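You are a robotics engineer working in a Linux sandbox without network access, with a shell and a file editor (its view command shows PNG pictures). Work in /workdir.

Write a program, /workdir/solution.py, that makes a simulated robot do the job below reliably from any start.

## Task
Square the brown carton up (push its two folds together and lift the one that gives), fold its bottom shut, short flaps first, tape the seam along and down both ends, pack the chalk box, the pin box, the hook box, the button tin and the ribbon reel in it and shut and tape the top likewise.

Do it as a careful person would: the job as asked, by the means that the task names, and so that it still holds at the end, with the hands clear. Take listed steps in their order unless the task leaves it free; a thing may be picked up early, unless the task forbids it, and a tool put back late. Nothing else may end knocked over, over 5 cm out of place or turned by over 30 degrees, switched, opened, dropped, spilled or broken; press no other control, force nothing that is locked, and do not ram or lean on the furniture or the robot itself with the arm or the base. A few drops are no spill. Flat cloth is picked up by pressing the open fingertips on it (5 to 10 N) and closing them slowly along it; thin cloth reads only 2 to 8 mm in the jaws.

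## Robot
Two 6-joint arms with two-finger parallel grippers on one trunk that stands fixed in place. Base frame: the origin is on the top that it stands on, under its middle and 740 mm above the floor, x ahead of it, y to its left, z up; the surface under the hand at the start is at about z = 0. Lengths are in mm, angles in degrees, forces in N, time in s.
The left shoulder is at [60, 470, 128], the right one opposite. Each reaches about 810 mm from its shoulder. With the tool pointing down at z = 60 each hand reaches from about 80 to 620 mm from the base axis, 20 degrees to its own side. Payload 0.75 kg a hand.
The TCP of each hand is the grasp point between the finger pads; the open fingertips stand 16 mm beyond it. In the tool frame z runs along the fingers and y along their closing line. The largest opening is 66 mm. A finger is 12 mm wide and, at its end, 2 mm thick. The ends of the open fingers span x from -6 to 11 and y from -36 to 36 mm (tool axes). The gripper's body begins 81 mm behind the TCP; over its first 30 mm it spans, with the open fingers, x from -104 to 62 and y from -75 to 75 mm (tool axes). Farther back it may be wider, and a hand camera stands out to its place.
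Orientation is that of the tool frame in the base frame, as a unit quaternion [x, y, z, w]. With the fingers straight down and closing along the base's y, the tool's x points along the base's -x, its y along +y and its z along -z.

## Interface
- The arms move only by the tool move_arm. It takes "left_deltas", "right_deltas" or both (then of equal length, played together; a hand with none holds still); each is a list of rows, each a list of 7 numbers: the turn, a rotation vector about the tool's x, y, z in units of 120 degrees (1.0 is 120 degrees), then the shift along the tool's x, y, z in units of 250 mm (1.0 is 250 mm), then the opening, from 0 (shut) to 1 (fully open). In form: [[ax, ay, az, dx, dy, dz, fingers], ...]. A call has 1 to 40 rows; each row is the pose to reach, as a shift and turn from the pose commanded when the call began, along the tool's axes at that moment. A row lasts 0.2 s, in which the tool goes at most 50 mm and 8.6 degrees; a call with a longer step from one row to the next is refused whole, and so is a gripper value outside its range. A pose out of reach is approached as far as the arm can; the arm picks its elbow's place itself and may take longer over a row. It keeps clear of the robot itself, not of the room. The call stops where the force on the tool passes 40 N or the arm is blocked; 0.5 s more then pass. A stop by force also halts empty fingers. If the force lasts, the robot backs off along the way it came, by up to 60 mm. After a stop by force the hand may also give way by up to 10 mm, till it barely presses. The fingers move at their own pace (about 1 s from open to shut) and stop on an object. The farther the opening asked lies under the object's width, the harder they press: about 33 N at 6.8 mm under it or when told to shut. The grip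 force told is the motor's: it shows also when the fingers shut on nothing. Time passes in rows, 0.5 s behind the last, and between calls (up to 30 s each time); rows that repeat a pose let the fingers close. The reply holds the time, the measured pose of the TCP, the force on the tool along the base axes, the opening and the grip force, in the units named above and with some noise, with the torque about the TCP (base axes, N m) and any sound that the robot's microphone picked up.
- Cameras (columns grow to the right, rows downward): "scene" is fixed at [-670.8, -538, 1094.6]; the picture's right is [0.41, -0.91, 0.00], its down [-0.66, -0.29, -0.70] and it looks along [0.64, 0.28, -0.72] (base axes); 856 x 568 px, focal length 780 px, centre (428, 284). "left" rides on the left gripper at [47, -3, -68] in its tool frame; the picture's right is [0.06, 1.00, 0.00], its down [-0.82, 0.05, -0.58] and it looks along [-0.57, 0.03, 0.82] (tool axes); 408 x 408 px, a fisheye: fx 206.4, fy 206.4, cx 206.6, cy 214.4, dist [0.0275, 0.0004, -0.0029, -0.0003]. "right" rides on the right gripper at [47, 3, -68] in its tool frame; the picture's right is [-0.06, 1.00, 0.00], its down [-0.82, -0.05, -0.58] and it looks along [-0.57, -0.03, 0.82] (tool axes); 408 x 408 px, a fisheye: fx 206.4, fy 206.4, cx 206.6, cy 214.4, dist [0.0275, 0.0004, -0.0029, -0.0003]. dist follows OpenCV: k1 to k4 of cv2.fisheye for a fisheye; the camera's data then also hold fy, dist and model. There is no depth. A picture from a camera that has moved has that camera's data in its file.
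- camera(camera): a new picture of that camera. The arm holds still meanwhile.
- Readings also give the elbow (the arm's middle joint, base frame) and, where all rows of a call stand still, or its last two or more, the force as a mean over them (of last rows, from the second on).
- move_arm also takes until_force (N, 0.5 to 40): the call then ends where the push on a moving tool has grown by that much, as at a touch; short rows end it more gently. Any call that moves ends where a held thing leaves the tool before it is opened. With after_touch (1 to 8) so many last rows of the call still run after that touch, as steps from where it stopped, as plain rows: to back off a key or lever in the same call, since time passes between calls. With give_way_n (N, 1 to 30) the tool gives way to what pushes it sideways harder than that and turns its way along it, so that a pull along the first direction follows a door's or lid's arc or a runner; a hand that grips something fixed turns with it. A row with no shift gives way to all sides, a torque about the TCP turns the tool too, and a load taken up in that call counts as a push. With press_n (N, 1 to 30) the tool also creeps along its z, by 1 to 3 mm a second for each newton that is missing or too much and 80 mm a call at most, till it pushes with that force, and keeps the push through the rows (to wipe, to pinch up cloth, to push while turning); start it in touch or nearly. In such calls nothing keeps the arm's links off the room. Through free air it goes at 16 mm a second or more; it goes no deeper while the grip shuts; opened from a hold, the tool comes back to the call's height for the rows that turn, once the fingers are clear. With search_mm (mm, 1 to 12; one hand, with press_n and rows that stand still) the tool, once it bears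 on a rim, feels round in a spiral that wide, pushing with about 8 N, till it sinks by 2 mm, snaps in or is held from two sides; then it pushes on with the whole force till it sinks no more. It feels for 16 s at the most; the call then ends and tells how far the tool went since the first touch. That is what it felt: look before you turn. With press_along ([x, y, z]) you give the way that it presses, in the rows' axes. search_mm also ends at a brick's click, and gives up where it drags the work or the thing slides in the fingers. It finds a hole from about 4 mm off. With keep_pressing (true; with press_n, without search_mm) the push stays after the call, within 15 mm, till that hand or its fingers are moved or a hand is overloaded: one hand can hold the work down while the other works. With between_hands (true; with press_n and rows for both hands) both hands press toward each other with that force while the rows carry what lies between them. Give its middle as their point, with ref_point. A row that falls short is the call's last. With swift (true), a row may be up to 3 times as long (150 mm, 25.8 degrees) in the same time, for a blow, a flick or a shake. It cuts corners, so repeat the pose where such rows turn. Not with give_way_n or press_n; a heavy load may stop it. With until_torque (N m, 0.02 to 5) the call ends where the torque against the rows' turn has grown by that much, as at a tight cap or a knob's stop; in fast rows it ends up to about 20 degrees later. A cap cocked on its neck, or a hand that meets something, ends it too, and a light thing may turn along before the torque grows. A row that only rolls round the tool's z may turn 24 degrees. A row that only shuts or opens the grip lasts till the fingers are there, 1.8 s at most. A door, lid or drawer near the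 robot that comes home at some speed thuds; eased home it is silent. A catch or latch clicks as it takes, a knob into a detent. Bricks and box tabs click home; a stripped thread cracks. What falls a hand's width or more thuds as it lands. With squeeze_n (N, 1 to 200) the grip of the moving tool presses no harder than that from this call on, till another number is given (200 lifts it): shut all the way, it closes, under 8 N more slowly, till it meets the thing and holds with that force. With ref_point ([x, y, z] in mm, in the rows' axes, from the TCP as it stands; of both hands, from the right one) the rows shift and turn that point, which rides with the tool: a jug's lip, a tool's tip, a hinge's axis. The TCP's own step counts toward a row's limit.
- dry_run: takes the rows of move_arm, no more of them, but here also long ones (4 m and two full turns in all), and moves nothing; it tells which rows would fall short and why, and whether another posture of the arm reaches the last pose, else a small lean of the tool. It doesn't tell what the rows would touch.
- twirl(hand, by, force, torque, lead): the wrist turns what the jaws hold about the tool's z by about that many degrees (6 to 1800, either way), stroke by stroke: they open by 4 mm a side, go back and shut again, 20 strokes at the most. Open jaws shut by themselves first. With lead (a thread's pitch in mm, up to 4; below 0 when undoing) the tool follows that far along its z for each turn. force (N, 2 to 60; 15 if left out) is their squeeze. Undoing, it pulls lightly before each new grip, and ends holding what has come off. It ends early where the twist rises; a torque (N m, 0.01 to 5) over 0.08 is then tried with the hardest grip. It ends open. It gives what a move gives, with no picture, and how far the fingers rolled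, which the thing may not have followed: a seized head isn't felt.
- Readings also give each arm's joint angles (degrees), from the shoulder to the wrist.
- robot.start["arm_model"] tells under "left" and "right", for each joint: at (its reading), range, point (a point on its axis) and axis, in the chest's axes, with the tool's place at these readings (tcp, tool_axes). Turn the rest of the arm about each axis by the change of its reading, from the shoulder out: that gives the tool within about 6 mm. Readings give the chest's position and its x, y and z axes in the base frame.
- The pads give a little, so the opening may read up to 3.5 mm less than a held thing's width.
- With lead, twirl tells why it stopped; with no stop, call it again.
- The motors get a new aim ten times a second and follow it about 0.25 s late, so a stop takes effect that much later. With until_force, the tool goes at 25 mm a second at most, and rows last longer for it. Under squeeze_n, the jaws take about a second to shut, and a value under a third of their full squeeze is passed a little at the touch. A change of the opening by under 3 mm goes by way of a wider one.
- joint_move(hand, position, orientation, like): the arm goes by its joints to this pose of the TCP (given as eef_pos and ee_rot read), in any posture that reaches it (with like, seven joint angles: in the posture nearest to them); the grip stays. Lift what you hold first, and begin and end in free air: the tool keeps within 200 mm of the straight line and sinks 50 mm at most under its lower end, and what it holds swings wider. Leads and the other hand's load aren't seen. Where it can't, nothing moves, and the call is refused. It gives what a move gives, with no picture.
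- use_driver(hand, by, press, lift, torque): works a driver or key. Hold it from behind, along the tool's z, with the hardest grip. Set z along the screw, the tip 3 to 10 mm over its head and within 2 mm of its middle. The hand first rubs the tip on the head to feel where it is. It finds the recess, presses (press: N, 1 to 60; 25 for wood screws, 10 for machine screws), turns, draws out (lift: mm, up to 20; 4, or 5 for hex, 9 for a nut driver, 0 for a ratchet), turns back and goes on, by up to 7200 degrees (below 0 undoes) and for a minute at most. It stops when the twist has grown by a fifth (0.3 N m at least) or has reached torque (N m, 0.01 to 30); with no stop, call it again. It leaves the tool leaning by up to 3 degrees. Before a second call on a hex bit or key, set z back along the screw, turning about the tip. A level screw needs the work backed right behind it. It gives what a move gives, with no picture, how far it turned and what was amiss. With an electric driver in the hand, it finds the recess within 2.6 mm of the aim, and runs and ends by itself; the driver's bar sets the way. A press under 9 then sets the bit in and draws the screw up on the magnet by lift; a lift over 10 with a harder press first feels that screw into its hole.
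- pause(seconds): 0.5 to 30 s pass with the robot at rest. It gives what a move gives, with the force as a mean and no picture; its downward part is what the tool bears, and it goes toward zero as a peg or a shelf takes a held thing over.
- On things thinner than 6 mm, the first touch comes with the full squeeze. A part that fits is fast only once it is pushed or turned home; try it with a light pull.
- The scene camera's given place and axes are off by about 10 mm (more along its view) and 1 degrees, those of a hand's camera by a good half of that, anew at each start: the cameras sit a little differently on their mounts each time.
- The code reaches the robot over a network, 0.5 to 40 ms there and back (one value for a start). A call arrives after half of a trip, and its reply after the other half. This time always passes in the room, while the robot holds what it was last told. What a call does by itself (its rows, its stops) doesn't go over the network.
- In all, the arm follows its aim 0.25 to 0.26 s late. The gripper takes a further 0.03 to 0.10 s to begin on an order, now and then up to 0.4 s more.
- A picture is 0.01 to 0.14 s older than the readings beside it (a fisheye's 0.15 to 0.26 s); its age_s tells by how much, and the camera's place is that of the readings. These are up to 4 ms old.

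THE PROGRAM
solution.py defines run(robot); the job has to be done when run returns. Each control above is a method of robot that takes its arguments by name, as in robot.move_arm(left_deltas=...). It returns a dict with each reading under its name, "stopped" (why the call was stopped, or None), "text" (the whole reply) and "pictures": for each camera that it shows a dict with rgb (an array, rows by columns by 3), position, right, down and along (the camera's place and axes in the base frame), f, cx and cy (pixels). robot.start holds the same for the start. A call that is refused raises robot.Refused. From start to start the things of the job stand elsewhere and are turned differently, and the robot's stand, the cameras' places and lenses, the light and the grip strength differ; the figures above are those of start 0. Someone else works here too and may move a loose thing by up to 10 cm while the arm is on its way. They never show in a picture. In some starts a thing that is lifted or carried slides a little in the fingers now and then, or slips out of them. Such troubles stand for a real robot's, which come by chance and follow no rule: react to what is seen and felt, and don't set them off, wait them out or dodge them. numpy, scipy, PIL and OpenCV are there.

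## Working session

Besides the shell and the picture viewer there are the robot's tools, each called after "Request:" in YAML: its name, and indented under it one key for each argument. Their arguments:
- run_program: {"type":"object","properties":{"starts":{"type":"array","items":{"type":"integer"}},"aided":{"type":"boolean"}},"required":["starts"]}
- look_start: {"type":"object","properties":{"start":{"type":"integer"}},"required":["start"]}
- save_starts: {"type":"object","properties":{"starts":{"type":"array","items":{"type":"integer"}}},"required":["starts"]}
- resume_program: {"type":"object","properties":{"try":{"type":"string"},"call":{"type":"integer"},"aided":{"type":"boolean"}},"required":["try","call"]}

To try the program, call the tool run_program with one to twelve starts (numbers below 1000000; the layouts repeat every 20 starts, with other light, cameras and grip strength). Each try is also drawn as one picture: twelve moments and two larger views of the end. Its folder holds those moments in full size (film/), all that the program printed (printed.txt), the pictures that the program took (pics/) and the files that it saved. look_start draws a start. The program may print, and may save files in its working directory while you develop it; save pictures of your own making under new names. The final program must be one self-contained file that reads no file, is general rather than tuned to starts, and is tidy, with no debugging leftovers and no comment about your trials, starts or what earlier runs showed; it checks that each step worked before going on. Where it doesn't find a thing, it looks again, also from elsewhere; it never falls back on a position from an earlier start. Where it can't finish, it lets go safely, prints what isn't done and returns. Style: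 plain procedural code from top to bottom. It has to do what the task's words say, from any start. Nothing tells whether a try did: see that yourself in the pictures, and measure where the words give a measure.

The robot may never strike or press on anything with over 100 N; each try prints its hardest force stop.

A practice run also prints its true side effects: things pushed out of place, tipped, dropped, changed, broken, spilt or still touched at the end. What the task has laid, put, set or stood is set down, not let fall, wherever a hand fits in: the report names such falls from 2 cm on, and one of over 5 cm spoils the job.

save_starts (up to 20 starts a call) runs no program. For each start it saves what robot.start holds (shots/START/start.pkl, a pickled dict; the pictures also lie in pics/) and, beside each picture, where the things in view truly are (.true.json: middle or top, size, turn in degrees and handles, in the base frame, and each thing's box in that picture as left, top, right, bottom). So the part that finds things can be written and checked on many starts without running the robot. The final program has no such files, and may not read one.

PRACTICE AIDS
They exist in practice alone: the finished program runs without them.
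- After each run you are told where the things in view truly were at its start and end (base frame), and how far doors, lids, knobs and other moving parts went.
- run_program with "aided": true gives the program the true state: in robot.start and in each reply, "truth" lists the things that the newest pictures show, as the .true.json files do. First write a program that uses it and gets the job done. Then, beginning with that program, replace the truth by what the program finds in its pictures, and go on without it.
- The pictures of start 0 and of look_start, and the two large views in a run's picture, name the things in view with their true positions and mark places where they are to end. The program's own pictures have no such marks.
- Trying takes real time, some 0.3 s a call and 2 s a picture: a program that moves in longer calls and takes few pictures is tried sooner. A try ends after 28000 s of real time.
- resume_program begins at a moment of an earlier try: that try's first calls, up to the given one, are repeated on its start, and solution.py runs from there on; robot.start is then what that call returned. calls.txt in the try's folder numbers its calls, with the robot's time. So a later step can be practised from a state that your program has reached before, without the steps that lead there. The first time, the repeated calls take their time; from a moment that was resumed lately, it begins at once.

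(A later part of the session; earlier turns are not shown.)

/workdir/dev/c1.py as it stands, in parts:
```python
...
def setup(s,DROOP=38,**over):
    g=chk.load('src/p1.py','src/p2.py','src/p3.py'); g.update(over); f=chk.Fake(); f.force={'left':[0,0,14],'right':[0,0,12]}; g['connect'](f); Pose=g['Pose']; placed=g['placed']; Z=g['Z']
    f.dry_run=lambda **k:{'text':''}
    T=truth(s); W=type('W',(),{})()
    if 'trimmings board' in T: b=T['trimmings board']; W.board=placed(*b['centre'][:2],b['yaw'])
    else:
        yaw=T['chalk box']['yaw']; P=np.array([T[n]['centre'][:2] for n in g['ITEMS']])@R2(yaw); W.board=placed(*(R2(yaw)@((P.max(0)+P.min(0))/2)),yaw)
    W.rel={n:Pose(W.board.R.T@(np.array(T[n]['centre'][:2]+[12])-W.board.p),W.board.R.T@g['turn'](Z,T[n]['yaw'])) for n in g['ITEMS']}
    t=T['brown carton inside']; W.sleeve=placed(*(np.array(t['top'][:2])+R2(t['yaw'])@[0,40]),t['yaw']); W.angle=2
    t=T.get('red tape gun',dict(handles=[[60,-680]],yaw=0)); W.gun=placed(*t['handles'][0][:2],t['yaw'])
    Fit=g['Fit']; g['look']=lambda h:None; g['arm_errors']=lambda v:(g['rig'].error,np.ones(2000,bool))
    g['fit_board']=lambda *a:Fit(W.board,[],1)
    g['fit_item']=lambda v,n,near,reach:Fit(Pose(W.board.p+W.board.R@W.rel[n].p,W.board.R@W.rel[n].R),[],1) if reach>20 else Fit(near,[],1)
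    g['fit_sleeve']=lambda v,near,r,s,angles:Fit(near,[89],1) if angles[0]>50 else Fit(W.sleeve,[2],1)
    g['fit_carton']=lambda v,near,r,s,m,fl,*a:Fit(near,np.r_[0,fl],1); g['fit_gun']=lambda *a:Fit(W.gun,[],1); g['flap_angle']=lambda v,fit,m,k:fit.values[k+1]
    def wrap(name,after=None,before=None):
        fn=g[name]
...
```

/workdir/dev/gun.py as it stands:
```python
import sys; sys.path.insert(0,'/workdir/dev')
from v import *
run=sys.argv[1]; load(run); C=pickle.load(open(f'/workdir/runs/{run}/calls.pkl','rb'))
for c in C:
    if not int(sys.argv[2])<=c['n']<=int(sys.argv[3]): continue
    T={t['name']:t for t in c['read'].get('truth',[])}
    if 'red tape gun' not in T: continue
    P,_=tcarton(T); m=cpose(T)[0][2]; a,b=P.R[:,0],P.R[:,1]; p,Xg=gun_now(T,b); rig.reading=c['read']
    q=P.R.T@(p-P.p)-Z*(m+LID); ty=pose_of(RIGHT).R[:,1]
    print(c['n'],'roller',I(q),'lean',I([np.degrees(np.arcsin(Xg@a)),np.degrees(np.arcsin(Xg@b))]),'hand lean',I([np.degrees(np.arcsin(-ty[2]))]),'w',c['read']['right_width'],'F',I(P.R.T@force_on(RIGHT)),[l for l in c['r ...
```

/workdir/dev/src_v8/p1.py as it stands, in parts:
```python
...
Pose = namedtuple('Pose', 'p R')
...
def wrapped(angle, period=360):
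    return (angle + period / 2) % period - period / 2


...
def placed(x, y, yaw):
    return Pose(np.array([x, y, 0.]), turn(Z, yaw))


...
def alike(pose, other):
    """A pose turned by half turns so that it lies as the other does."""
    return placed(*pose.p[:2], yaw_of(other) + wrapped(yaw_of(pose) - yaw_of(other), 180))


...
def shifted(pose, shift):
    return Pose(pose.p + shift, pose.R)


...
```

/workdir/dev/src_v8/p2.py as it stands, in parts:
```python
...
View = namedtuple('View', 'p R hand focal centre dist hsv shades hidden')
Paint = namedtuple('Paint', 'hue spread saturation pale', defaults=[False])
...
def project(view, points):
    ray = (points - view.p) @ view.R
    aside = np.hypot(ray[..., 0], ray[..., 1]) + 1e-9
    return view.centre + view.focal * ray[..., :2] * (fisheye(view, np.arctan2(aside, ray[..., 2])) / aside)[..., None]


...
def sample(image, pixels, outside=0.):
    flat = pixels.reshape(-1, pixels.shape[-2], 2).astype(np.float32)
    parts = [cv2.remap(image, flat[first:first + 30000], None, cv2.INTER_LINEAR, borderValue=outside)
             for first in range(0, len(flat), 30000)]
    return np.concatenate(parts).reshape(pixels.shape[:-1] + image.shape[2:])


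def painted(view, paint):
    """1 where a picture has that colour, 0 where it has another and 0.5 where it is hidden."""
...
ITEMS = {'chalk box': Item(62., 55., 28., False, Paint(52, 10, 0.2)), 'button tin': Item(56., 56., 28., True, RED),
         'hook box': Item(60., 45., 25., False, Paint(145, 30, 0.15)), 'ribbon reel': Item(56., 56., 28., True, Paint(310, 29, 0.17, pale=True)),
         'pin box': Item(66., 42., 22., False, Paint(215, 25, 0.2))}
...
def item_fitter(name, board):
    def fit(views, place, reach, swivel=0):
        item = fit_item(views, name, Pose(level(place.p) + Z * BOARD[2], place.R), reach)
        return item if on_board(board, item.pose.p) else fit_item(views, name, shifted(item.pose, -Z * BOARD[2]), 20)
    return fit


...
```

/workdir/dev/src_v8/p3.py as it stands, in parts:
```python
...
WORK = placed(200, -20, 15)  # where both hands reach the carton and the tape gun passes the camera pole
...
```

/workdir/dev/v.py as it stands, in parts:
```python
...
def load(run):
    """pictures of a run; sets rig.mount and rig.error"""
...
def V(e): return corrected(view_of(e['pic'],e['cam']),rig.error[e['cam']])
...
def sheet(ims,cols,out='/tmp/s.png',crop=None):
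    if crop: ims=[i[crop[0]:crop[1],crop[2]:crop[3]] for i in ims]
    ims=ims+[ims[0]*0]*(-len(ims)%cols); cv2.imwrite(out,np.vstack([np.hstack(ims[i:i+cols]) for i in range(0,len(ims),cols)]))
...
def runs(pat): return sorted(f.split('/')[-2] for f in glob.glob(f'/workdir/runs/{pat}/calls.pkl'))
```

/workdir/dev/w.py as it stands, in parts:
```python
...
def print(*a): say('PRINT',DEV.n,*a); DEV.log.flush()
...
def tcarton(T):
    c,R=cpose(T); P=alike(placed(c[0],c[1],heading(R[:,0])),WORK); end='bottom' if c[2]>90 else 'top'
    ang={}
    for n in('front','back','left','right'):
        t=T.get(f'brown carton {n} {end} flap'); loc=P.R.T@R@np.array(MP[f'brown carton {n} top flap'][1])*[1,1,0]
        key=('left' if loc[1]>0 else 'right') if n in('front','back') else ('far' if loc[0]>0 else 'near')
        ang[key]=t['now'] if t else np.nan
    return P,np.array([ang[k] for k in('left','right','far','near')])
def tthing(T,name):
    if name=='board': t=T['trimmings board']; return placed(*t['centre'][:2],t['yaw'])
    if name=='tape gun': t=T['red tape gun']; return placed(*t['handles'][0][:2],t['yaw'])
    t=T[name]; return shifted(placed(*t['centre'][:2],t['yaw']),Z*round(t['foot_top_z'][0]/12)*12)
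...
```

```bash
cd /workdir; export OMP_NUM_THREADS=1; python3 dev/gun.py 070_start154 315 350 | cut -c1-150; echo; python3 dev/gun.py 070_start144 663 680 | cut -c1-150; echo;  python3 dev/gun.py 070_start145 317 335 | cut -c1-150; echo;  python3 dev/gun.py 070_start142 284 305 | cut -c1-150
```

```text
315 roller   2.6 -230.1 136.6 lean  27.5  -0.2 hand lean  27.9 w 21.8 F  -0.3  -0.1  -6.5 []
316 roller 141.6  -1.0 -50.3 lean  14.5  -1.5 hand lean  14.7 w 21.8 F  -4.4  -3.2  -7.6 []
318 roller 132.5   4.4 -51.3 lean  10.9   1.9 hand lean  10.9 w 21.8 F  -3.2  -0.9  -4.2 []
319 roller 125.1  -5.2 -50.7 lean   8.5   1.2 hand lean   7.2 w 21.9 F   0.8  -0.1  -5.3 []
320 roller 124.7  -1.3 -51.7 lean   7.8   0.8 hand lean   6.5 w 21.9 F  -1.5  -3.7  -6.9 []
321 roller 124.9   2.6 -51.7 lean   7.8   0.8 hand lean   6.5 w 21.9 F  -1.9  -4.3  -7.9 []
322 roller 126.6   3.0 -61.6 lean  10.2   0.1 hand lean   5.5 w 22.6 F  10.1   2.4  -2.4 []
323 roller 125.0   5.1 -51.1 lean  12.2   0.2 hand lean   7.0 w 22.8 F   8.7   2.4  -3.3 []
324 roller 125.0   6.9 -33.5 lean  16.0  -0.2 hand lean  10.9 w 22.8 F   9.0   4.0  -1.0 ['heard: rip']
325 roller 125.3   8.8 -19.3 lean  24.4  -0.2 hand lean  19.2 w 22.8 F   8.1   3.6  -2.1 []
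326 roller 125.5  11.0  -0.7 lean  32.4   0.5 hand lean  26.7 w 22.8 F   4.6   3.4  -1.0 []
327 roller 121.3  10.6   0.8 lean  32.1   1.3 hand lean  27.1 w 22.8 F   5.2   3.0  -1.3 []
328 roller 119.1   5.7   3.6 lean  32.0   0.7 hand lean  26.6 w 22.8 F   2.4   0.7  -5.0 []
329 roller 114.1   5.3   9.6 lean  30.8   0.9 hand lean  26.7 w 22.5 F   1.4   0.3  -4.5 []
331 roller  75.5   5.8  12.5 lean  17.7   0.1 hand lean  17.2 w 21.7 F  -1.6  -3.2  -4.8 []
332 roller  70.9   4.3   8.8 lean  12.2   0.2 hand lean  12.3 w 21.7 F  -1.7  -1.8   2.9 ['heard: snap, rip']
333 roller  71.7   3.8   8.3 lean   9.6   0.9 hand lean   9.1 w 21.7 F  -0.9  -0.4  10.8 []
334 roller  44.7  -2.6   8.3 lean   8.9   0.4 hand lean   9.1 w 21.7 F   4.0   1.3  15.2 ['heard: rip']
335 roller  15.2  -4.3   8.2 lean   8.8  -0.1 hand lean   8.6 w 21.7 F   3.4   2.0  12.9 ['heard: rip']
336 roller  10.2  -6.8   8.3 lean   7.9  -1.2 hand lean   8.2 w 21.7 F   2.8   1.1  11.9 []
337 roller  10.2  -6.8   8.3 lean   7.9  -1.2 hand lean   8.2 w 21.7 F   3.1   0.7  12.0 []
338 roller  10.2  -6.8   8.3 lean   7.9  -1.2 hand lean   8.2 w 21.7 F   3.5   1.1  11.0 []
339 roller  11.5  -7.2   8.3 lean   8.5  -1.3 hand lean   8.2 w 21.7 F   2.7   1.4  12.3 []
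340 roller  11.5  -7.2   8.3 lean   8.5  -1.3 hand lean   8.2 w 21.7 F   2.1   1.0  11.6 []
341 roller  11.5  -7.2   8.3 lean   8.5  -1.3 hand lean   8.2 w 21.7 F   1.8   1.0  11.2 []
342 roller  11.6  -7.2   8.3 lean   8.5  -1.3 hand lean   8.2 w 21.7 F   3.1   1.5  12.1 []
343 roller  12.0  -5.9   8.3 lean   8.6  -0.7 hand lean   8.2 w 21.7 F   2.6   1.5  11.7 []
345 roller -17.1  -8.3   8.8 lean  11.5  -1.5 hand lean  11.8 w 21.7 F   3.6   1.7  10.3 ['heard: rip']
346 roller -19.1  -9.0   8.8 lean  11.4  -2.0 hand lean  11.5 w 21.7 F   0.1  -3.4   5.2 ['heard: rip']
347 roller -36.9  -3.5   8.1 lean  19.7  -1.0 hand lean  18.2 w 21.7 F   2.6   0.7  11.5 ['heard: rip']
348 roller -51.3  -2.9   9.1 lean  31.7  -1.2 hand lean  25.8 w 22.7 F   2.6   2.0   8.8 []
349 roller -75.0  -1.2   9.2 lean  39.6  -0.7 hand lean  33.3 w 23.1 F   1.7   2.5   8.1 ['heard: rip, rip']
350 roller -89.4  -1.4   8.7 lean  45.7  -0.5 hand lean  39.6 w 23.1 F   1.4   1.1   7.5 []

663 roller 126.1  -6.0 -44.6 lean   7.5  -1.6 hand lean   6.4 w 21.5 F  -0.5  -2.7  -6.8 []
664 roller 127.6  -3.2 -45.6 lean   7.7  -1.6 hand lean   6.0 w 21.5 F  -0.4  -3.3  -5.4 []
665 roller 126.9  -3.9 -53.5 lean   8.9  -2.5 hand lean   5.3 w 22.2 F   8.4   3.8  -4.0 ['heard: rip, snap, rip']
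666 roller 126.7  -1.5 -48.0 lean  11.3  -3.0 hand lean   6.3 w 22.5 F   6.1   0.5  -6.0 ['heard: snap, rip']
667 roller 126.9   4.9 -28.5 lean  15.5  -2.7 hand lean  10.8 w 22.5 F   8.3   4.6  -2.3 []
668 roller 126.4   6.9 -15.9 lean  23.6  -2.4 hand lean  19.1 w 22.5 F   6.7   2.7  -2.4 []
669 roller 121.5  11.2   2.9 lean  30.9  -2.0 hand lean  26.3 w 22.5 F   4.3   3.8  -1.6 []
670 roller 119.4   6.9   5.0 lean  31.0  -1.4 hand lean  26.5 w 22.5 F   4.5   3.7  -1.0 []
671 roller 116.5   2.2   8.1 lean  30.4  -1.9 hand lean  26.1 w 22.5 F   1.8   0.9  -4.6 []
673 roller  78.3   4.6  12.6 lean  17.7  -1.3 hand lean  16.2 w 21.6 F  -3.0  -2.8  -6.6 []
674 roller  75.6   6.9   9.0 lean  12.6   0.3 hand lean  11.6 w 21.6 F  -2.1  -3.9   1.5 ['heard: snap, rip']
675 roller  75.7   6.1   8.4 lean   9.5   0.4 hand lean   8.6 w 21.6 F  -2.2  -0.4   8.2 []
676 roller  74.1   5.4   8.3 lean   9.0   0.5 hand lean   8.6 w 21.6 F   2.8   2.4  11.9 []
677 roller  73.4   2.5   8.3 lean   9.0   0.5 hand lean   8.2 w 21.6 F   2.1   3.0  10.3 []
678 roller  51.1  -6.6   8.4 lean   9.5   0.4 hand lean   8.9 w 21.6 F   2.9   1.4  12.4 ['heard: rip']
679 roller  23.2  -3.1   8.4 lean   9.5   0.4 hand lean   8.6 w 21.6 F   2.4   2.4  10.8 ['heard: rip']
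680 roller  22.3  -4.6   8.4 lean   9.4  -0.4 hand lean   8.5 w 21.6 F   2.7   0.9  10.0 []

317 roller 126.4 -12.6 -42.6 lean   8.9  -2.0 hand lean   7.8 w 21.8 F  -1.3  -4.2  -7.3 ['heard: rip']
318 roller 124.8  -8.5 -44.6 lean   7.6  -2.3 hand lean   7.1 w 21.8 F  -1.3  -4.0  -7.7 []
319 roller 124.8  -3.6 -48.6 lean   9.1  -2.0 hand lean   6.9 w 21.8 F  10.6   3.2  -0.5 []
320 roller 125.3  -1.7 -45.3 lean  10.7  -2.4 hand lean   7.8 w 22.0 F   6.0   1.5  -6.3 []
321 roller 126.9   1.0 -27.7 lean  15.3  -3.0 hand lean  11.8 w 22.0 F  10.2   4.5  -0.4 ['heard: rip']
322 roller 126.1   2.9 -12.2 lean  23.3  -3.0 hand lean  20.3 w 22.0 F   8.0   3.8  -1.4 ['heard: rip']
323 roller 118.1   7.9   2.5 lean  30.0  -2.5 hand lean  27.2 w 22.0 F   5.7   3.8  -0.3 []
324 roller 119.7   2.4   5.6 lean  31.3  -2.8 hand lean  27.7 w 22.0 F   5.1   4.7  -0.2 []
325 roller 114.7   0.4   9.2 lean  30.4  -2.6 hand lean  27.1 w 22.0 F   1.7   0.5  -4.1 []
327 roller  76.6  -1.0  11.9 lean  18.1  -1.7 hand lean  17.9 w 22.0 F  -2.3  -3.5  -8.1 []
328 roller  75.9  -0.7   9.4 lean  13.9  -0.8 hand lean  13.3 w 22.0 F  -2.7  -3.4   0.9 ['heard: rip']
329 roller  75.7   0.2   8.5 lean  11.0   0.0 hand lean  10.5 w 22.0 F  -1.3  -1.8   8.7 []
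330 roller  52.8  -5.0   8.6 lean  11.5  -0.2 hand lean  10.9 w 22.0 F   3.7   1.9  14.9 ['heard: rip']
331 roller  22.1  -6.6   8.5 lean  10.6  -0.6 hand lean  10.4 w 22.0 F   2.7   2.5  13.3 ['heard: rip']
332 roller  20.4  -6.6   8.5 lean  10.5  -1.2 hand lean  10.0 w 22.0 F   2.9   1.8  12.6 []
333 roller  20.0  -8.8   8.5 lean  10.3  -1.7 hand lean  10.0 w 22.0 F   2.5   1.6  12.5 []
334 roller  20.0  -8.8   8.5 lean  10.3  -1.7 hand lean  10.0 w 22.0 F   1.4   1.4  12.9 []
335 roller  20.0  -8.8   8.5 lean  10.3  -1.7 hand lean  10.0 w 22.0 F   3.1   1.0  11.4 []

284 roller   3.4 -237.2 134.0 lean  28.3  -2.3 hand lean  28.1 w 21.9 F   1.3   0.3  -3.1 []
285 roller   2.3 -236.5 134.3 lean  28.0  -2.2 hand lean  28.2 w 21.9 F   0.3   0.7  -4.9 []
286 roller   0.5 -235.9 133.8 lean  27.5  -2.1 hand lean  28.2 w 21.9 F   0.4  -0.3  -3.6 []
287 roller   0.3 -236.5 133.8 lean  27.5  -2.1 hand lean  28.2 w 21.9 F  -0.2  -0.0  -3.4 []
288 roller  -0.4 -237.2 133.8 lean  27.5  -2.2 hand lean  28.2 w 21.9 F  -0.3   1.1  -4.5 []
289 roller   0.2 -236.8 133.8 lean  27.5  -2.2 hand lean  28.2 w 21.9 F   0.6   0.3  -4.1 []
290 roller 155.5 -16.7 -49.9 lean  14.7  -2.9 hand lean  14.7 w 21.9 F  -4.0  -3.3  -7.2 []
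292 roller 142.3 -14.1 -51.3 lean  10.7  -2.4 hand lean  10.9 w 21.9 F  -4.3  -3.0  -7.4 []
293 roller 144.0  -7.0 -51.3 lean  10.9  -2.4 hand lean  10.7 w 21.9 F  -3.3  -2.6  -6.8 []
294 roller 126.0  -9.6 -48.4 lean   6.7  -2.6 hand lean   6.7 w 21.9 F  -3.6  -3.5  -7.3 []
295 roller 127.8  -7.0 -48.4 lean   6.7  -2.6 hand lean   6.3 w 21.9 F  -3.2  -4.0  -7.7 []
296 roller 127.3  -7.3 -58.3 lean   7.8  -3.5 hand lean   5.5 w 21.9 F   9.7   5.0   0.0 []
297 roller 125.4  -1.0 -50.5 lean   9.3  -3.3 hand lean   7.1 w 22.2 F   5.2   1.4  -6.1 []
298 roller 127.3   1.8 -32.4 lean  13.8  -3.2 hand lean  11.1 w 22.2 F   9.2   5.4   0.2 []
299 roller 127.4   2.4 -17.2 lean  22.4  -3.4 hand lean  19.7 w 22.2 F   7.7   3.6   0.2 []
300 roller 124.5   4.4  -0.5 lean  29.8  -3.8 hand lean  26.9 w 22.2 F   5.2   4.8  -1.1 []
301 roller 122.9  -0.4   3.3 lean  29.6  -4.3 hand lean  26.8 w 22.2 F   2.6   1.1  -6.1 []
302 roller 117.0  -0.3  11.5 lean  28.3  -4.1 hand lean  26.7 w 21.8 F   0.5  -0.5  -4.7 []
304 roller  91.8   1.6  13.1 lean  19.6  -2.1 hand lean  19.6 w 21.7 F  -2.4  -2.6  -3.6 []
305 roller  92.1   2.2   9.1 lean  15.2  -1.0 hand lean  14.8 w 21.7 F  -1.9  -3.3   2.0 ['heard: rip']
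```

```bash
cd /workdir; export OMP_NUM_THREADS=1; grep -h "left the tool" runs/070*/log.txt | cut -c1-260 | head -30; python3 - <<'E'
import pickle,glob
for r in sorted(glob.glob('runs/070*')):
    C=pickle.load(open(r+'/calls.pkl','rb'))
    for c in C:
        s=c['read']['stopped']
        if s and 'left the tool' in s:
            print(r,c['n'],c['label'][-30:],repr(s),[l for l in c['read']['text'].split('\n') if 'stop' in l],c['read']['left_width'],c['read']['right_width'],list(c['taken']))
E
```

```text
601 pick:ribbon t1176 l 221,212,173 e 74,-87,94 F 3,-3,0 w19 | in 199,-15,8 yaw 14.0 fB=90 fT=-58 lB=90 rB=90 STOP stopped in row 7 (left hand): the held thing left the tool;  
>> !601 pick:ribbon stopped in row 7 (left hand): the held thing left the tool; the commanded pose is now the measured one 
>> PRINT 601 Setback: stopped in row 7 (left hand): the held thing left the tool; the commanded pose is now the measured one.
644 pick:ribbon t1211 l 159,206,116 e 37,-8,37 F 2,-2,0 w19 | c 187,-14,47 yaw 12 v 0,0,100 fB=90 fT=-59 lB=90 lW=92 rB=90 STOP stopped in row 4 (left hand): the held thing left the tool;  
>> !644 pick:ribbon stopped in row 4 (left hand): the held thing left the tool; the commanded pose is now the measured one 
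>> PRINT 644 Setback: stopped in row 4 (left hand): the held thing left the tool; the commanded pose is now the measured one.
532 pick:pin t913 l 243,187,205 e 137,-68,126 F 0,-1,0 w6 | in 209,-14,8 yaw 14.0 fB=90 fT=-59 rB=90 STOP stopped in row 7 (left hand): the held thing left the tool;  heard: thud
>> !532 pick:pin stopped in row 7 (left hand): the held thing left the tool; the commanded pose is now the measured one heard: thud
>> PRINT 532 Setback: stopped in row 7 (left hand): the held thing left the tool; the commanded pose is now the measured one.
585 pick:pin t999 l 234,185,187 e 79,-18,109 F 1,-4,1 w8 | in 209,-14,8 yaw 14.0 fB=90 fT=-59 rB=90 STOP stopped in row 6 (left hand): the held thing left the tool;  
>> !585 pick:pin stopped in row 6 (left hand): the held thing left the tool; the commanded pose is now the measured one 
>> PRINT 585 Setback: stopped in row 6 (left hand): the held thing left the tool; the commanded pose is now the measured one.
331 put_back t529 r 211,-258,494 e 4,2,-9 F 0,0,-2 w0 | c 205,-21,122 yaw 16 v 0,0,-100 bB=90 fB=90 lB=91 lW=91 rB=92 STOP stopped in row 1 (right hand): the held thing left the tool; 
>> !331 put_back stopped in row 1 (right hand): the held thing left the tool; the commanded pose is now the measured one 
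>> PRINT 331 Setback: stopped in row 1 (right hand): the held thing left the tool; the commanded pose is now the measured one.
805 tape_seam t1356 r 174,-239,374 e 203,-72,44 F 0,0,1 w0 | c 204,-26,47 yaw 13 v 0,0,100 bT=90 fT=90 lT=91 lW=92 rT=91 STOP stopped in row 13 (right hand): the held thing left the tool heard: thud
>> !805 tape_seam stopped in row 13 (right hand): the held thing left the tool; the commanded pose is now the measured one heard: thud
>> PRINT 805 Setback: stopped in row 13 (right hand): the held thing left the tool; the commanded pose is now the measured one.
runs/070_start140 601 pick:ribbon 'stopped in row 7 (left hand): the held thing left the tool; the commanded pose is now the measured one' ['stopped in row 7 (left hand): the held thing left the tool; the commanded pose is now the measured one'] 18.9 65.9 ['left']
runs/070_start141 644 pick:ribbon 'stopped in row 4 (left hand): the held thing left the tool; the commanded pose is now the measured one' ['stopped in row 4 (left hand): the held thing left the tool; the commanded pose is now the measured one'] 19.3 65.6 ['left']
runs/070_start147 532 pick:pin 'stopped in row 7 (left hand): the held thing left the tool; the commanded pose is now the measured one' ['stopped in row 7 (left hand): the held thing left the tool; the commanded pose is now the measured one'] 6.5 65.9 ['left']
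runs/070_start147 585 pick:pin 'stopped in row 6 (left hand): the held thing left the tool; the commanded pose is now the measured one' ['stopped in row 6 (left hand): the held thing left the tool; the commanded pose is now the measured one'] 8.2 65.9 ['left']
runs/070_start151 331 put_back 'stopped in row 1 (right hand): the held thing left the tool; the commanded pose is now the measured one' ['stopped in row 1 (right hand): the held thing left the tool; the commanded pose is now the measured one'] 29.7 0.1 ['right']
runs/070_start158 805 tape_seam 'stopped in row 13 (right hand): the held thing left the tool; the commanded pose is now the measured one' ['stopped in row 13 (right hand): the held thing left the tool; the commanded pose is now the measured one'] 30.2 0.1 ['right']
```

```bash
cd /workdir; export OMP_NUM_THREADS=1; cat dev/v.py; grep -h "lies_in" runs/06[5-9]*/log.txt runs/070*/log.txt | grep '>>' | awk '{print $4,$5,$6,$7,$8}' | sort | uniq -c
```

```text
"""offline helpers for perception"""
import sys,pickle,glob,cv2,numpy as np,time,os
sys.path.insert(0,'/workdir/dev')
import chk
g=chk.load('src/p1.py','src/p2.py','src/p3.py'); globals().update(g)
w=open('/workdir/dev/w.py').read(); exec(w[w.index("MP={"):w.index("def cstate")]); exec(w[w.index("def tsleeve"):w.index("#ENDHELP")])
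def load(run):
    """pictures of a run; sets rig.mount and rig.error"""
    f=f'/workdir/runs/{run}/pics.pkl'; E=pickle.load(open(f,'rb')) if os.path.exists(f) else []; f=f'/workdir/runs/{run}/rig.pkl'
    for e in E:
        if e['pic']['rgb'].ndim<3: e['pic']['rgb']=cv2.imdecode(e['pic']['rgb'],1)
    if os.path.exists(f):
        m,rig.error=pickle.load(open(f,'rb')); rig.mount={h:Pose(*v) for h,v in m.items()}
    else:
        rig.error={h:np.zeros(12) for h in SHOULDER}; rig.mount={}
        for e in E[:2]:
            h=e['cam']; rig.reading=e['read']; t=pose_of(h); c=camera_pose(e['pic']); rig.mount[h]=Pose(t.R.T@(c.p-t.p),t.R.T@c.R)
    return E
def V(e): return corrected(view_of(e['pic'],e['cam']),rig.error[e['cam']])
def draw(e,view,faces,im=None,col=(0,255,0),k=2):
    if im is None: im=cv2.resize(e['pic']['rgb'][:,:,::-1],None,fx=k,fy=k,interpolation=cv2.INTER_CUBIC)
    if len(faces):
        p,a,vis,sil=rims_from(view.p,faces)
        for u,s in zip(project(view,p[vis]),sil[vis]): cv2.circle(im,tuple(((u+0.5)*k).astype(int)),1,col if s else (255,0,255),-1)
    return im
def sheet(ims,cols,out='/tmp/s.png',crop=None):
    if crop: ims=[i[crop[0]:crop[1],crop[2]:crop[3]] for i in ims]
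    ims=ims+[ims[0]*0]*(-len(ims)%cols); cv2.imwrite(out,np.vstack([np.hstack(ims[i:i+cols]) for i in range(0,len(ims),cols)]))
def I(v): return ' '.join(f'{x:5.1f}' for x in v)
def runs(pat): return sorted(f.split('/')[-2] for f in glob.glob(f'/workdir/runs/{pat}/calls.pkl'))
     25 button tin True true True
     25 chalk box True true True
     25 hook box True true True
     22 pin box True true True
      9 ribbon reel False true True
     22 ribbon reel True true True
```

```bash
cd /workdir; export OMP_NUM_THREADS=1; cat > dev/li.py <<'E'
import sys; sys.path.insert(0,'/workdir/dev')
from v import *
out=[]
for run in runs('06[5-9]*')+runs('070*'):
    E=load(run); prev=None
    for e in E:
        if 'lies_in' in e['label']:
            try: box,_=tcarton(e['truth'])
            except Exception:
                t=e['truth'].get('brown carton inside')
                if not t: print('skip',run,e['n']); continue
                box=alike(placed(*t['top'][:2],t['yaw']),WORK)
            v=V(e); inside={n:(np.array(t['centre'])-box.p)@box.R for n,t in e['truth'].items() if n in ITEMS}
            inside={n:q for n,q in inside.items() if abs(q[0])<110 and abs(q[1])<75}
            out.append(dict(run=run,n=e['n'],view=tuple(v),box=tuple(box),inside=inside,rgb=e['pic']['rgb']))
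pickle.dump(out,open('/tmp/li.pkl','wb')); print(len(out))
ims=[]
for o in out:
    if 'ribbon reel' in o['inside'] and 'pin box' not in o['inside']:
        v=View(*o['view']); box=Pose(*o['box'])
        grid = box.p + np.array([[x, y, 55] for x in range(-104, 105, 4) for y in range(-72, 73, 4)]) @ box.R.T
        c=(sample(painted(v, ITEMS['ribbon reel'].paint._replace(pale=False)), project(v, grid)) > 0.7).sum()
        im=np.ascontiguousarray(o['rgb'][40:300,70:340,::-1]); cv2.putText(im,f"{o['run'][:3]}_{o['run'][9:]} {c}",(3,14),0,0.5,(0,255,0),1); ims.append((c,im))
ims.sort(key=lambda x:x[0]); print([c for c,_ in ims])
sheet([i for _,i in ims[:20]],5)
E
python3 dev/li.py
```

```text
82
[np.int64(0), np.int64(6), np.int64(13), np.int64(18), np.int64(21), np.int64(25), np.int64(43), np.int64(46), np.int64(54), np.int64(58), np.int64(59), np.int64(59), np.int64(61), np.int64(64), np.int64(65), np.int64(66), np.int64(67), np.int64(69), np.int64(71)]
```

View /tmp/s.png

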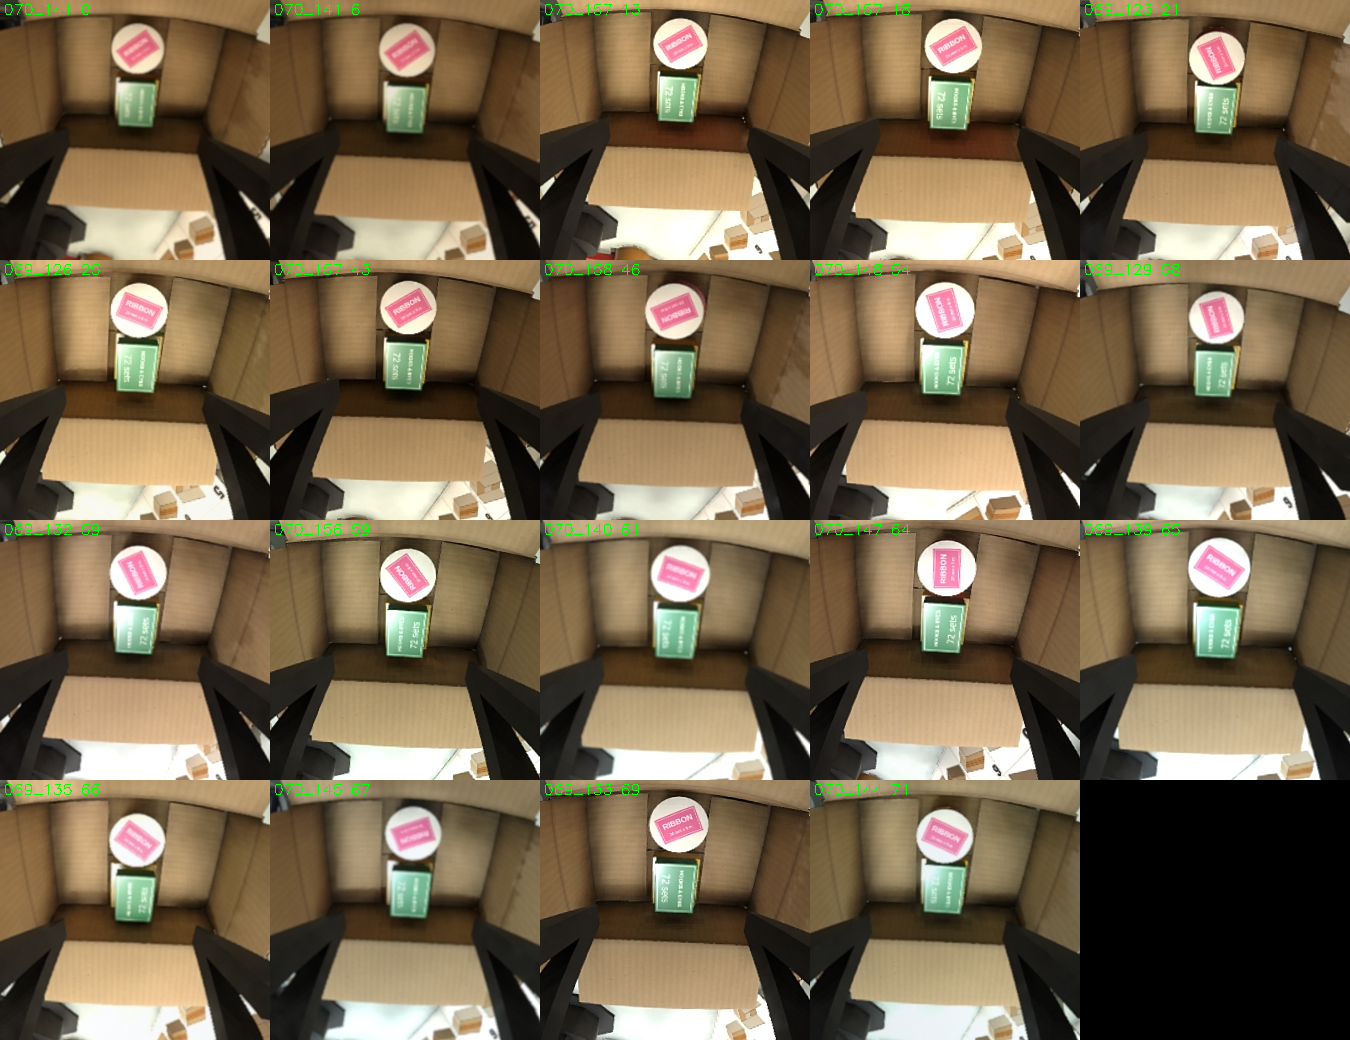

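```bash
cd /workdir; export OMP_NUM_THREADS=1; cat > dev/li2.py <<'E'
import sys; sys.path.insert(0,'/workdir/dev')
from v import *
O=pickle.load(open('/tmp/li.pkl','rb'))
res={}
for o in O:
    v=View(*o['view']); box=Pose(*o['box'])
    grid = box.p + np.array([[x, y, 55] for x in range(-104, 105, 4) for y in range(-72, 73, 4)]) @ box.R.T
    px=project(v,grid)
    cnt=lambda p:int((sample(painted(v,p),px)>0.7).sum())
    has='ribbon reel' in o['inside']
    for k,p in dict(old=Paint(310,29,.17),a=Paint(315,33,.17),b=Paint(318,35,.17),c=Paint(320,36,.17),pale=Paint(310,29,.17,True)).items():
        res.setdefault((k,has),[]).append(cnt(p))
    for n in ITEMS:
        if n!='ribbon reel': res.setdefault((n,n in o['inside']),[]).append(cnt(ITEMS[n].paint))
    if has and 'pin box' not in o['inside']:
        q=o['inside']['ribbon reel']; g=box.p+np.array([[q[0]+x,q[1]+y,q[2]+14] for x in range(-10,11,2) for y in range(-10,11,2)])@box.R.T
        h=sample(v.hsv,project(v,g)); print(o['run'],np.median(wrapped(h[:,0]-330))+330,np.median(h[:,1]).round(2))
    if 'button tin' in o['inside'] and not has and 'hook box' not in o['inside']:
        q=o['inside']['button tin']; g=box.p+np.array([[q[0]+x,q[1]+y,q[2]+14] for x in range(-18,19,2) for y in range(-18,19,2)])@box.R.T
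        h=sample(v.hsv,project(v,g)); print('   tin',np.percentile(wrapped(h[:,0]),[10,50,90]).round(),np.percentile(h[:,1],[10,50,90]).round(2))
for k in sorted(res): print(k,sorted(res[k])[:14] if k[1] else sorted(res[k])[-14:])
E
python3 dev/li2.py
```

```text
   tin [-9. -4.  2.] [0.3 0.4 0.5]
069_start123 340.26056 0.43
   tin [-58.  -2.  49.] [0.2 0.4 0.5]
069_start126 338.6809 0.32
   tin [-11.  -5.  -4.] [0.3 0.4 0.5]
069_start129 336.7425 0.42
   tin [-15.  -7.  -4.] [0.2 0.4 0.5]
069_start132 332.63226 0.35
   tin [-8. -4. -2.] [0.3 0.4 0.5]
069_start133 334.46686 0.44
   tin [-16.  -6.  -4.] [0.2 0.4 0.5]
069_start135 328.98166 0.3
   tin [-9. -6. -4.] [0.3 0.4 0.6]
069_start139 327.8121 0.37
   tin [-8. -5. -2.] [0.3 0.5 0.6]
070_start140 335.76883 0.38
   tin [-4. -0. 29.] [0.3 0.4 0.6]
070_start141 340.86896 0.33
070_start141 343.15747 0.33
   tin [-9. -5. -3.] [0.3 0.4 0.5]
070_start144 332.24976 0.4
   tin [-10.  -6.  -4.] [0.2 0.4 0.5]
070_start145 335.12057 0.42
   tin [-7. -5. -3.] [0.3 0.4 0.5]
070_start147 334.83154 0.43
   tin [-12.  -3.  20.] [0.3 0.4 0.6]
070_start148 324.42743 0.23
   tin [-13.  -3.  12.] [0.3 0.4 0.5]
070_start156 335.40546 0.41
   tin [-6. -3. -1.] [0.3 0.4 0.5]
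070_start157 339.16074 0.39
070_start157 340.35608 0.38
070_start157 335.2143 0.42
   tin [-7. -4. -2.] [0.3 0.4 0.5]
070_start158 336.58524 0.45
('a', False) [0, 0, 0, 0, 3, 4, 5, 7, 10, 12, 13, 15, 18, 21]
('a', True) [59, 61, 63, 63, 64, 65, 65, 65, 66, 66, 66, 66, 67, 67]
('b', False) [23, 24, 29, 30, 31, 32, 34, 37, 41, 42, 45, 48, 49, 50]
('b', True) [61, 64, 65, 65, 65, 66, 66, 66, 66, 67, 67, 67, 67, 68]
('button tin', False) [0, 0, 0, 0, 0, 0, 0, 0, 0, 0, 0, 0, 0, 0]
('button tin', True) [0, 0, 0, 0, 0, 0, 0, 0, 0, 0, 0, 0, 0, 0]
('c', False) [69, 71, 73, 75, 75, 77, 78, 80, 81, 82, 83, 89, 92, 95]
('c', True) [61, 65, 65, 65, 65, 66, 66, 67, 67, 67, 68, 68, 68, 69]
('chalk box', True) [0, 0, 0, 0, 0, 0, 0, 1, 1, 1, 1, 1, 2, 2]
('hook box', False) [0, 0, 0, 0, 0, 0, 0, 0, 0, 0, 0, 0, 0, 0]
('hook box', True) [0, 0, 0, 0, 0, 0, 0, 0, 0, 0, 0, 0, 0, 0]
('old', False) [0, 0, 0, 0, 0, 0, 0, 0, 0, 0, 0, 0, 0, 0]
('old', True) [0, 6, 8, 13, 17, 18, 21, 25, 43, 46, 52, 54, 55, 58]
('pale', False) [27, 27, 29, 30, 31, 32, 36, 36, 39, 39, 40, 45, 47, 51]
('pale', True) [91, 105, 114, 120, 125, 128, 133, 142, 143, 148, 159, 160, 161, 161]
('pin box', False) [0, 0, 0, 0, 0, 0, 0, 0, 0, 0, 0, 0, 0, 0]
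('pin box', True) [166, 182, 187, 187, 188, 188, 189, 194, 195, 196, 200, 201, 205, 226]
```

```bash
cd /workdir; export OMP_NUM_THREADS=1; cat dev/ev.py | head -40; cat dev/it.py | head -30; grep -h "item ribbon\|item button" runs/069*/log.txt runs/070*/log.txt | awk '{print $4,$8}' | sort | uniq -c | awk '{printf "%s %s:%s  ",$2,$3,$1}'
```

```text
"""end views and lid views of runs -> /tmp/s.png ; one row per taping"""
import sys; sys.path.insert(0,'/workdir/dev')
from v import *
def flat(e,origin,du,dv,nu,nv,k=1.5):
    view=V(e); G=origin+du*((np.arange(nu*k)/k)-nu/2)[None,:,None]+dv*((np.arange(nv*k)/k)-nv/2)[:,None,None]
    return sample(e['pic']['rgb'][:,:,::-1].copy(),project(view,G),0)
rows=[]
for run in runs(sys.argv[1]):
    E=load(run)
    for i,e in enumerate(E):
        if 'end_views' in e['label'] and e['cam']=='left':
            T=dict(E[i-1]['truth']); T.update(E[i-2]['truth']); T.update(e['truth']); P,_=tcarton(T); m=cpose(T)[0][2]; a,b=P.R[:,0],P.R[:,1]
            ims=[flat(e,local(P,114,0,m),b,-Z,120,110),flat(E[i-2],local(P,0,0,m+49),-a,b,240,110),flat(E[i-1],local(P,0,0,m+49),-a,b,240,110),flat(E[i+1],local(P,-114,0,m),-b,-Z,120,110)]
            im=np.hstack(ims); cv2.putText(im,run[9:]+(' B' if m>90 else ' T'),(3,160),0,0.5,(255,255,255),1); rows.append(im)
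a,b=int(sys.argv[2]),int(sys.argv[3]); print(len(rows)); sheet(rows[a:b],1)
"""it.py run first last name: the item in the tool's frame"""
import sys,re; sys.path.insert(0,'/workdir/dev')
from v import *
run=sys.argv[1]; m,rig.error=pickle.load(open(f'/workdir/runs/{run}/rig.pkl','rb'))
for c in pickle.load(open(f'/workdir/runs/{run}/calls.pkl','rb')):
    if not int(sys.argv[2])<=c['n']<=int(sys.argv[3]): continue
    T={t['name']:t for t in c['read'].get('truth',[])}; rig.reading=c['read']; P=pose_of(LEFT); t=T.get(sys.argv[4]); f=lambda v:','.join(f'{x:.0f}' for x in v)
    print(c['n'],c['label'].split('/')[-1],f"t{c['read']['time_s']:.0f}",'hand',f(P.p),f"w{width_of(LEFT):.1f} g{c['read']['left_grip_force']:.0f} F",f(force_on(LEFT)),'|',t and ('item '+f(t['centre'])+' in tool '+f((np.array(t['centre'])-P.p)@P.R)+f" z{t.get('foot_top_z')} y{t.get('yaw')}"),(c['read']['stopped'] or '')[:18],*[l for l in c['read']['text'].split('\n') if 'heard' in l])
button m0.37:2  button m0.38:1  button m0.39:1  button m0.41:1  button m0.42:1  button m0.45:1  button m0.51:1  button m0.52:1  button m0.54:3  button m0.55:1  button m0.56:1  button m0.60:3  button m0.61:3  button m0.62:5  button m0.63:7  button m0.64:7  button m0.65:7  button m0.66:9  button m0.67:7  button m0.68:6  button m0.69:4  button m0.70:5  button m0.71:1  button m0.72:4  button m0.73:2  button m0.74:4  button m0.75:6  button m0.76:4  button m0.77:7  button m0.78:7  button m0.79:4  button m0.80:7  button m0.81:4  button m0.82:1  button m0.83:1  button m0.85:1  ribbon m0.02:1  ribbon m0.03:1  ribbon m0.04:3  ribbon m0.05:1  ribbon m0.06:6  ribbon m0.07:2  ribbon m0.08:4  ribbon m0.09:2  ribbon m0.10:2  ribbon m0.11:4  ribbon m0.13:2  ribbon m0.14:2  ribbon m0.15:1  ribbon m0.17:3  ribbon m0.19:1  ribbon m0.25:1  ribbon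 m0.26:1  ribbon m0.27:2  ribbon m0.28:1  ribbon m0.33:1  ribbon m0.34:3  ribbon m0.35:2  ribbon m0.37:4  ribbon m0.39:1  ribbon m0.40:1  ribbon m0.41:1  ribbon m0.42:2  ribbon m0.43:1  ribbon m0.44:1  ribbon m0.46:1  ribbon m0.47:1  ribbon m0.48:1  ribbon m0.49:1  ribbon m0.52:2  ribbon m0.53:2  ribbon m0.54:1  ribbon m0.55:1  ribbon m0.57:1  ribbon m0.58:4  ribbon m0.61:1  ribbon m0.62:1  ribbon m0.63:1  ribbon m0.64:1  ribbon m0.65:4  ribbon m0.66:3  ribbon m0.67:3  ribbon m0.68:3  ribbon m0.69:1  ribbon m0.70:4  ribbon m0.72:4  ribbon m0.73:4  ribbon m0.74:11  ribbon m0.75:8  ribbon m0.76:13  ribbon m0.77:12  ribbon m0.78:18  ribbon m0.79:10  ribbon m0.80:13  ribbon m0.81:5  ribbon m0.82:9  ribbon m0.83:5  ribbon m0.84:11  ribbon m0.85:5  ribbon m0.86:3  ribbon m0.87:1  
```

```bash
cd /workdir; export OMP_NUM_THREADS=1; cat > dev/li3.py <<'E'
import sys; sys.path.insert(0,'/workdir/dev')
from v import *
O=pickle.load(open('/tmp/li.pkl','rb')); res={}
for o in O:
    v=View(*o['view']); box=Pose(*o['box'])
    grid = box.p + np.array([[x, y, 55] for x in range(-104, 105, 4) for y in range(-72, 73, 4)]) @ box.R.T
    px=project(v,grid); cnt=lambda p:int((sample(painted(v,p),px)>0.7).sum())
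    new=[n for n in ITEMS if n in o['inside']][-1]
    res.setdefault(new,[]).append(cnt(ITEMS[new].paint._replace(pale=False)))
for k in res: print(k,sorted(res[k]))
# hue of reel and tin on the board
H={'ribbon reel':[],'button tin':[]}
for run in runs('069*')+runs('070*'):
    E=load(run)
    for e in E:
        if e['cam']=='left' and ('see_goods' in e['label'] or 'see_item' in e['label']):
            v=None
            for n in H:
                t=e['truth'].get(n)
                if not t or t['centre'][1]<80 and 'pack' in e['label']: continue
                v=v or V(e); r=10 if n[0]=='r' else 18
                g=np.array(t['centre'])+np.array([[x,y,14] for x in range(-r,r+1,2) for y in range(-r,r+1,2)]); px=project(v,g)
                if sample(v.hidden,px,1.).mean()>0.1: continue
                h=sample(v.hsv,px); H[n].append((np.median(wrapped(h[:,0]-330))+330,np.median(h[:,1])))
for n in H:
    a=np.array(H[n]); a=a[a[:,1]>0.15]; print(n,len(a),np.percentile(a[:,0],[0,2,10,50,90,98,100]).round())
E
python3 dev/li3.py
```

```text
chalk box [28, 47, 90, 102, 102, 110, 111, 111, 114, 115, 120, 124, 127, 141, 142, 176]
button tin [113, 118, 118, 121, 122, 123, 124, 127, 128, 128, 130, 130, 131, 131, 131, 135]
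hook box [125, 132, 134, 135, 136, 140, 145, 145, 146, 148, 149, 152, 159, 162, 168, 172]
ribbon reel [0, 6, 13, 18, 21, 25, 43, 46, 54, 58, 59, 59, 61, 64, 65, 66, 67, 69, 71]
pin box [166, 182, 187, 187, 188, 188, 189, 194, 195, 196, 200, 201, 205, 226, 226]
ribbon reel 426 [315. 328. 331. 337. 340. 379. 390.]
button tin 326 [334. 343. 355. 360. 389. 390. 393.]
```

```bash
cd /workdir; export OMP_NUM_THREADS=1; cat > dev/li4.py <<'E'
import sys; sys.path.insert(0,'/workdir/dev')
from v import *
name='ribbon reel'; R={}
for run in runs(sys.argv[1]):
    E=load(run); i=0
    while i<len(E)-1:
        e,f=E[i],E[i+1]; i+=1
        if not(e['cam']==f['cam']=='left' and e['label']==f['label'] and e['label'].split('/')[-1].split(':')[0] in('see_goods','see_item')): continue
        i+=1; T={**e['truth'],**f['truth']}
        if name not in T or 'trimmings board' not in T: continue
        P=tthing(T,name); B=tthing(T,'board')
        if P.p[2]>12 or P.p[2]<0: continue
        vs=[V(e),V(f)]; wide='see_goods' in e['label']
        if not wide and 'ribbon' not in e['label']: continue
        for k,p in dict(old=Paint(310,29,.17,True),new=Paint(318,28,.17,True)).items():
            ITEMS[name]=ITEMS[name]._replace(paint=p)
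            r=item_fitter(name,B)(vs,B if wide else shifted(P,X*9),240 if wide else 40)
            err=np.linalg.norm((r.pose.p-P.p)[:2]); R.setdefault((k,wide),[]).append((err,r.match))
for k,v in sorted(R.items()):
    a=np.array(v); print(k,len(a),'good',((a[:,0]<8)&(a[:,1]>0.5)).sum(),'wrong accepted',((a[:,0]>=8)&(a[:,1]>0.5)).sum(),'missed',(a[:,1]<=0.5).sum(),'med match',np.median(a[:,1]).round(2))
E
(python3 dev/li4.py '070*' & python3 dev/li4.py '069*'; wait)
```

```text
('new', False) 7 good 7 wrong accepted 0 missed 0 med match 0.78
('new', True) 39 good 39 wrong accepted 0 missed 0 med match 0.78
('old', False) 7 good 7 wrong accepted 0 missed 0 med match 0.78
('old', True) 39 good 34 wrong accepted 0 missed 5 med match 0.78
('new', False) 11 good 7 wrong accepted 4 missed 0 med match 0.79
('new', True) 81 good 59 wrong accepted 20 missed 2 med match 0.77
('old', False) 11 good 7 wrong accepted 4 missed 0 med match 0.79
('old', True) 81 good 59 wrong accepted 19 missed 3 med match 0.76
```

```bash
cd /workdir; export OMP_NUM_THREADS=1; grep "BAD" runs/069*/log.txt runs/070*/log.txt | cut -c1-130 | head -20; sed -i 's/R.setdefault((k,wide),\[\]).append((err,r.match))/R.setdefault((k,wide),[]).append((err,r.match)); k=="new" and err>8 and print(run,e["n"],e["label"],I(r.pose.p-P.p),round(r.match,2),T[name]["foot_top_z"])/' dev/li4.py; python3 dev/li4.py '070*' | head -30
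```

```text
runs/069_start120/log.txt:>>   63 item pin box err 8,-4,-1 m0.78 BAD
runs/069_start120/log.txt:>>   77 item pin box err 8,-4,0 m0.79 BAD
runs/069_start121/log.txt:>>   39 item chalk box err 9,-1,0 m0.84 BAD
runs/069_start121/log.txt:>>   39 item button tin err 10,-2,0 m0.74 BAD
runs/069_start121/log.txt:>>   39 item hook box err 9,-3,0 m0.89 BAD
runs/069_start121/log.txt:>>   39 item ribbon reel err 10,-1,0 m0.58 BAD
runs/069_start121/log.txt:>>   39 item pin box err 10,-2,0 m0.87 BAD
runs/069_start121/log.txt:>>   62 item button tin err 10,-4,0 m0.67 BAD
runs/069_start121/log.txt:>>   62 item hook box err 8,-4,0 m0.87 BAD
runs/069_start121/log.txt:>>   62 item ribbon reel err 9,-4,0 m0.79 BAD
runs/069_start121/log.txt:>>   62 item pin box err 8,-4,1 m0.83 BAD
runs/069_start121/log.txt:>>   155 see carton err 11,7,0 m0.72 pics 1 val 90 true 93 BAD
runs/069_start121/log.txt:>>   162 see carton err 17,7,0 m0.75 pics 1 val 83 true 86 BAD
runs/069_start121/log.txt:>>   197 see carton err 12,-2,1 m0.84 pics 2 val 92 true 93 BAD
runs/069_start123/log.txt:>>   140 see carton err 17,22,-1 m0.59 pics 1 val 83 true 93 BAD
runs/069_start123/log.txt:>>   147 see carton err 8,8,0 m0.76 pics 1 val 74 true 77 BAD
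runs/069_start126/log.txt:>>   699 item ribbon reel err 216,95,0 m0.11 BAD
runs/069_start126/log.txt:>>   699 item ribbon reel err 220,99,0 m0.14 BAD
runs/069_start126/log.txt:>>   737 item ribbon reel err 221,101,0 m0.11 BAD
runs/069_start126/log.txt:>>   737 item ribbon reel err 226,104,0 m0.14 BAD
070_start140 61 slide_board/see_goods   8.1  -4.4   0.0 0.73 [12.0, 40.0]
070_start140 76 slide_board/see_goods   8.4  -4.6   0.0 0.69 [12.0, 40.0]
070_start140 435 see_goods   8.4  -5.0   0.0 0.77 [12.0, 40.0]
070_start140 450 slide_board/see_goods   9.0  -4.1   0.0 0.62 [12.0, 40.0]
070_start140 484 see_goods   9.0  -4.0   0.0 0.66 [12.0, 40.0]
070_start140 500 slide_board/see_goods   7.8  -5.3   0.0 0.76 [12.0, 40.0]
070_start140 534 see_goods   7.2  -4.3   0.0 0.78 [12.0, 40.0]
070_start140 550 slide_board/see_goods   7.9  -5.1   0.0 0.68 [12.0, 40.0]
070_start140 584 see_goods   7.8  -4.8   0.0 0.67 [12.0, 40.0]
070_start140 588 see_item:ribbon   8.1  -5.4   0.0 0.8 [12.0, 40.0]
070_start140 615 see_goods   7.7  -4.7   0.0 0.7 [12.0, 40.0]
070_start140 619 see_item:ribbon   7.9  -5.5   0.0 0.82 [12.0, 40.0]
070_start141 37 see_goods  10.6  -1.0   0.0 0.54 [12.0, 40.0]
070_start141 41 see_goods/see_item:ribbon  10.7  -2.8   0.0 0.53 [12.0, 40.0]
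070_start141 64 slide_board/see_goods   9.4  -3.5   0.0 0.73 [12.0, 40.0]
070_start141 78 slide_board/see_goods   9.2  -3.8   0.0 0.75 [12.0, 40.0]
070_start141 509 see_goods   9.8  -3.7   0.0 0.75 [12.0, 40.0]
070_start141 523 slide_board/see_goods   9.1  -3.6   0.0 0.71 [12.0, 40.0]
070_start141 558 see_goods   9.9  -3.8   0.0 0.75 [12.0, 40.0]
070_start141 593 see_goods  10.5  -4.3   0.0 0.75 [12.0, 40.0]
070_start141 627 see_goods   9.7  -3.6   0.0 0.77 [12.0, 40.0]
070_start141 631 see_item:ribbon   8.9  -4.5   0.0 0.72 [12.0, 40.0]
070_start141 658 see_goods   9.5  -4.0   0.0 0.74 [12.0, 40.0]
070_start141 662 see_item:ribbon   9.4  -4.5   0.0 0.79 [12.0, 40.0]
('new', False) 11 good 7 wrong accepted 4 missed 0 med match 0.79
('new', True) 81 good 59 wrong accepted 20 missed 2 med match 0.77
('old', False) 11 good 7 wrong accepted 4 missed 0 med match 0.79
('old', True) 81 good 59 wrong accepted 19 missed 3 med match 0.76
```

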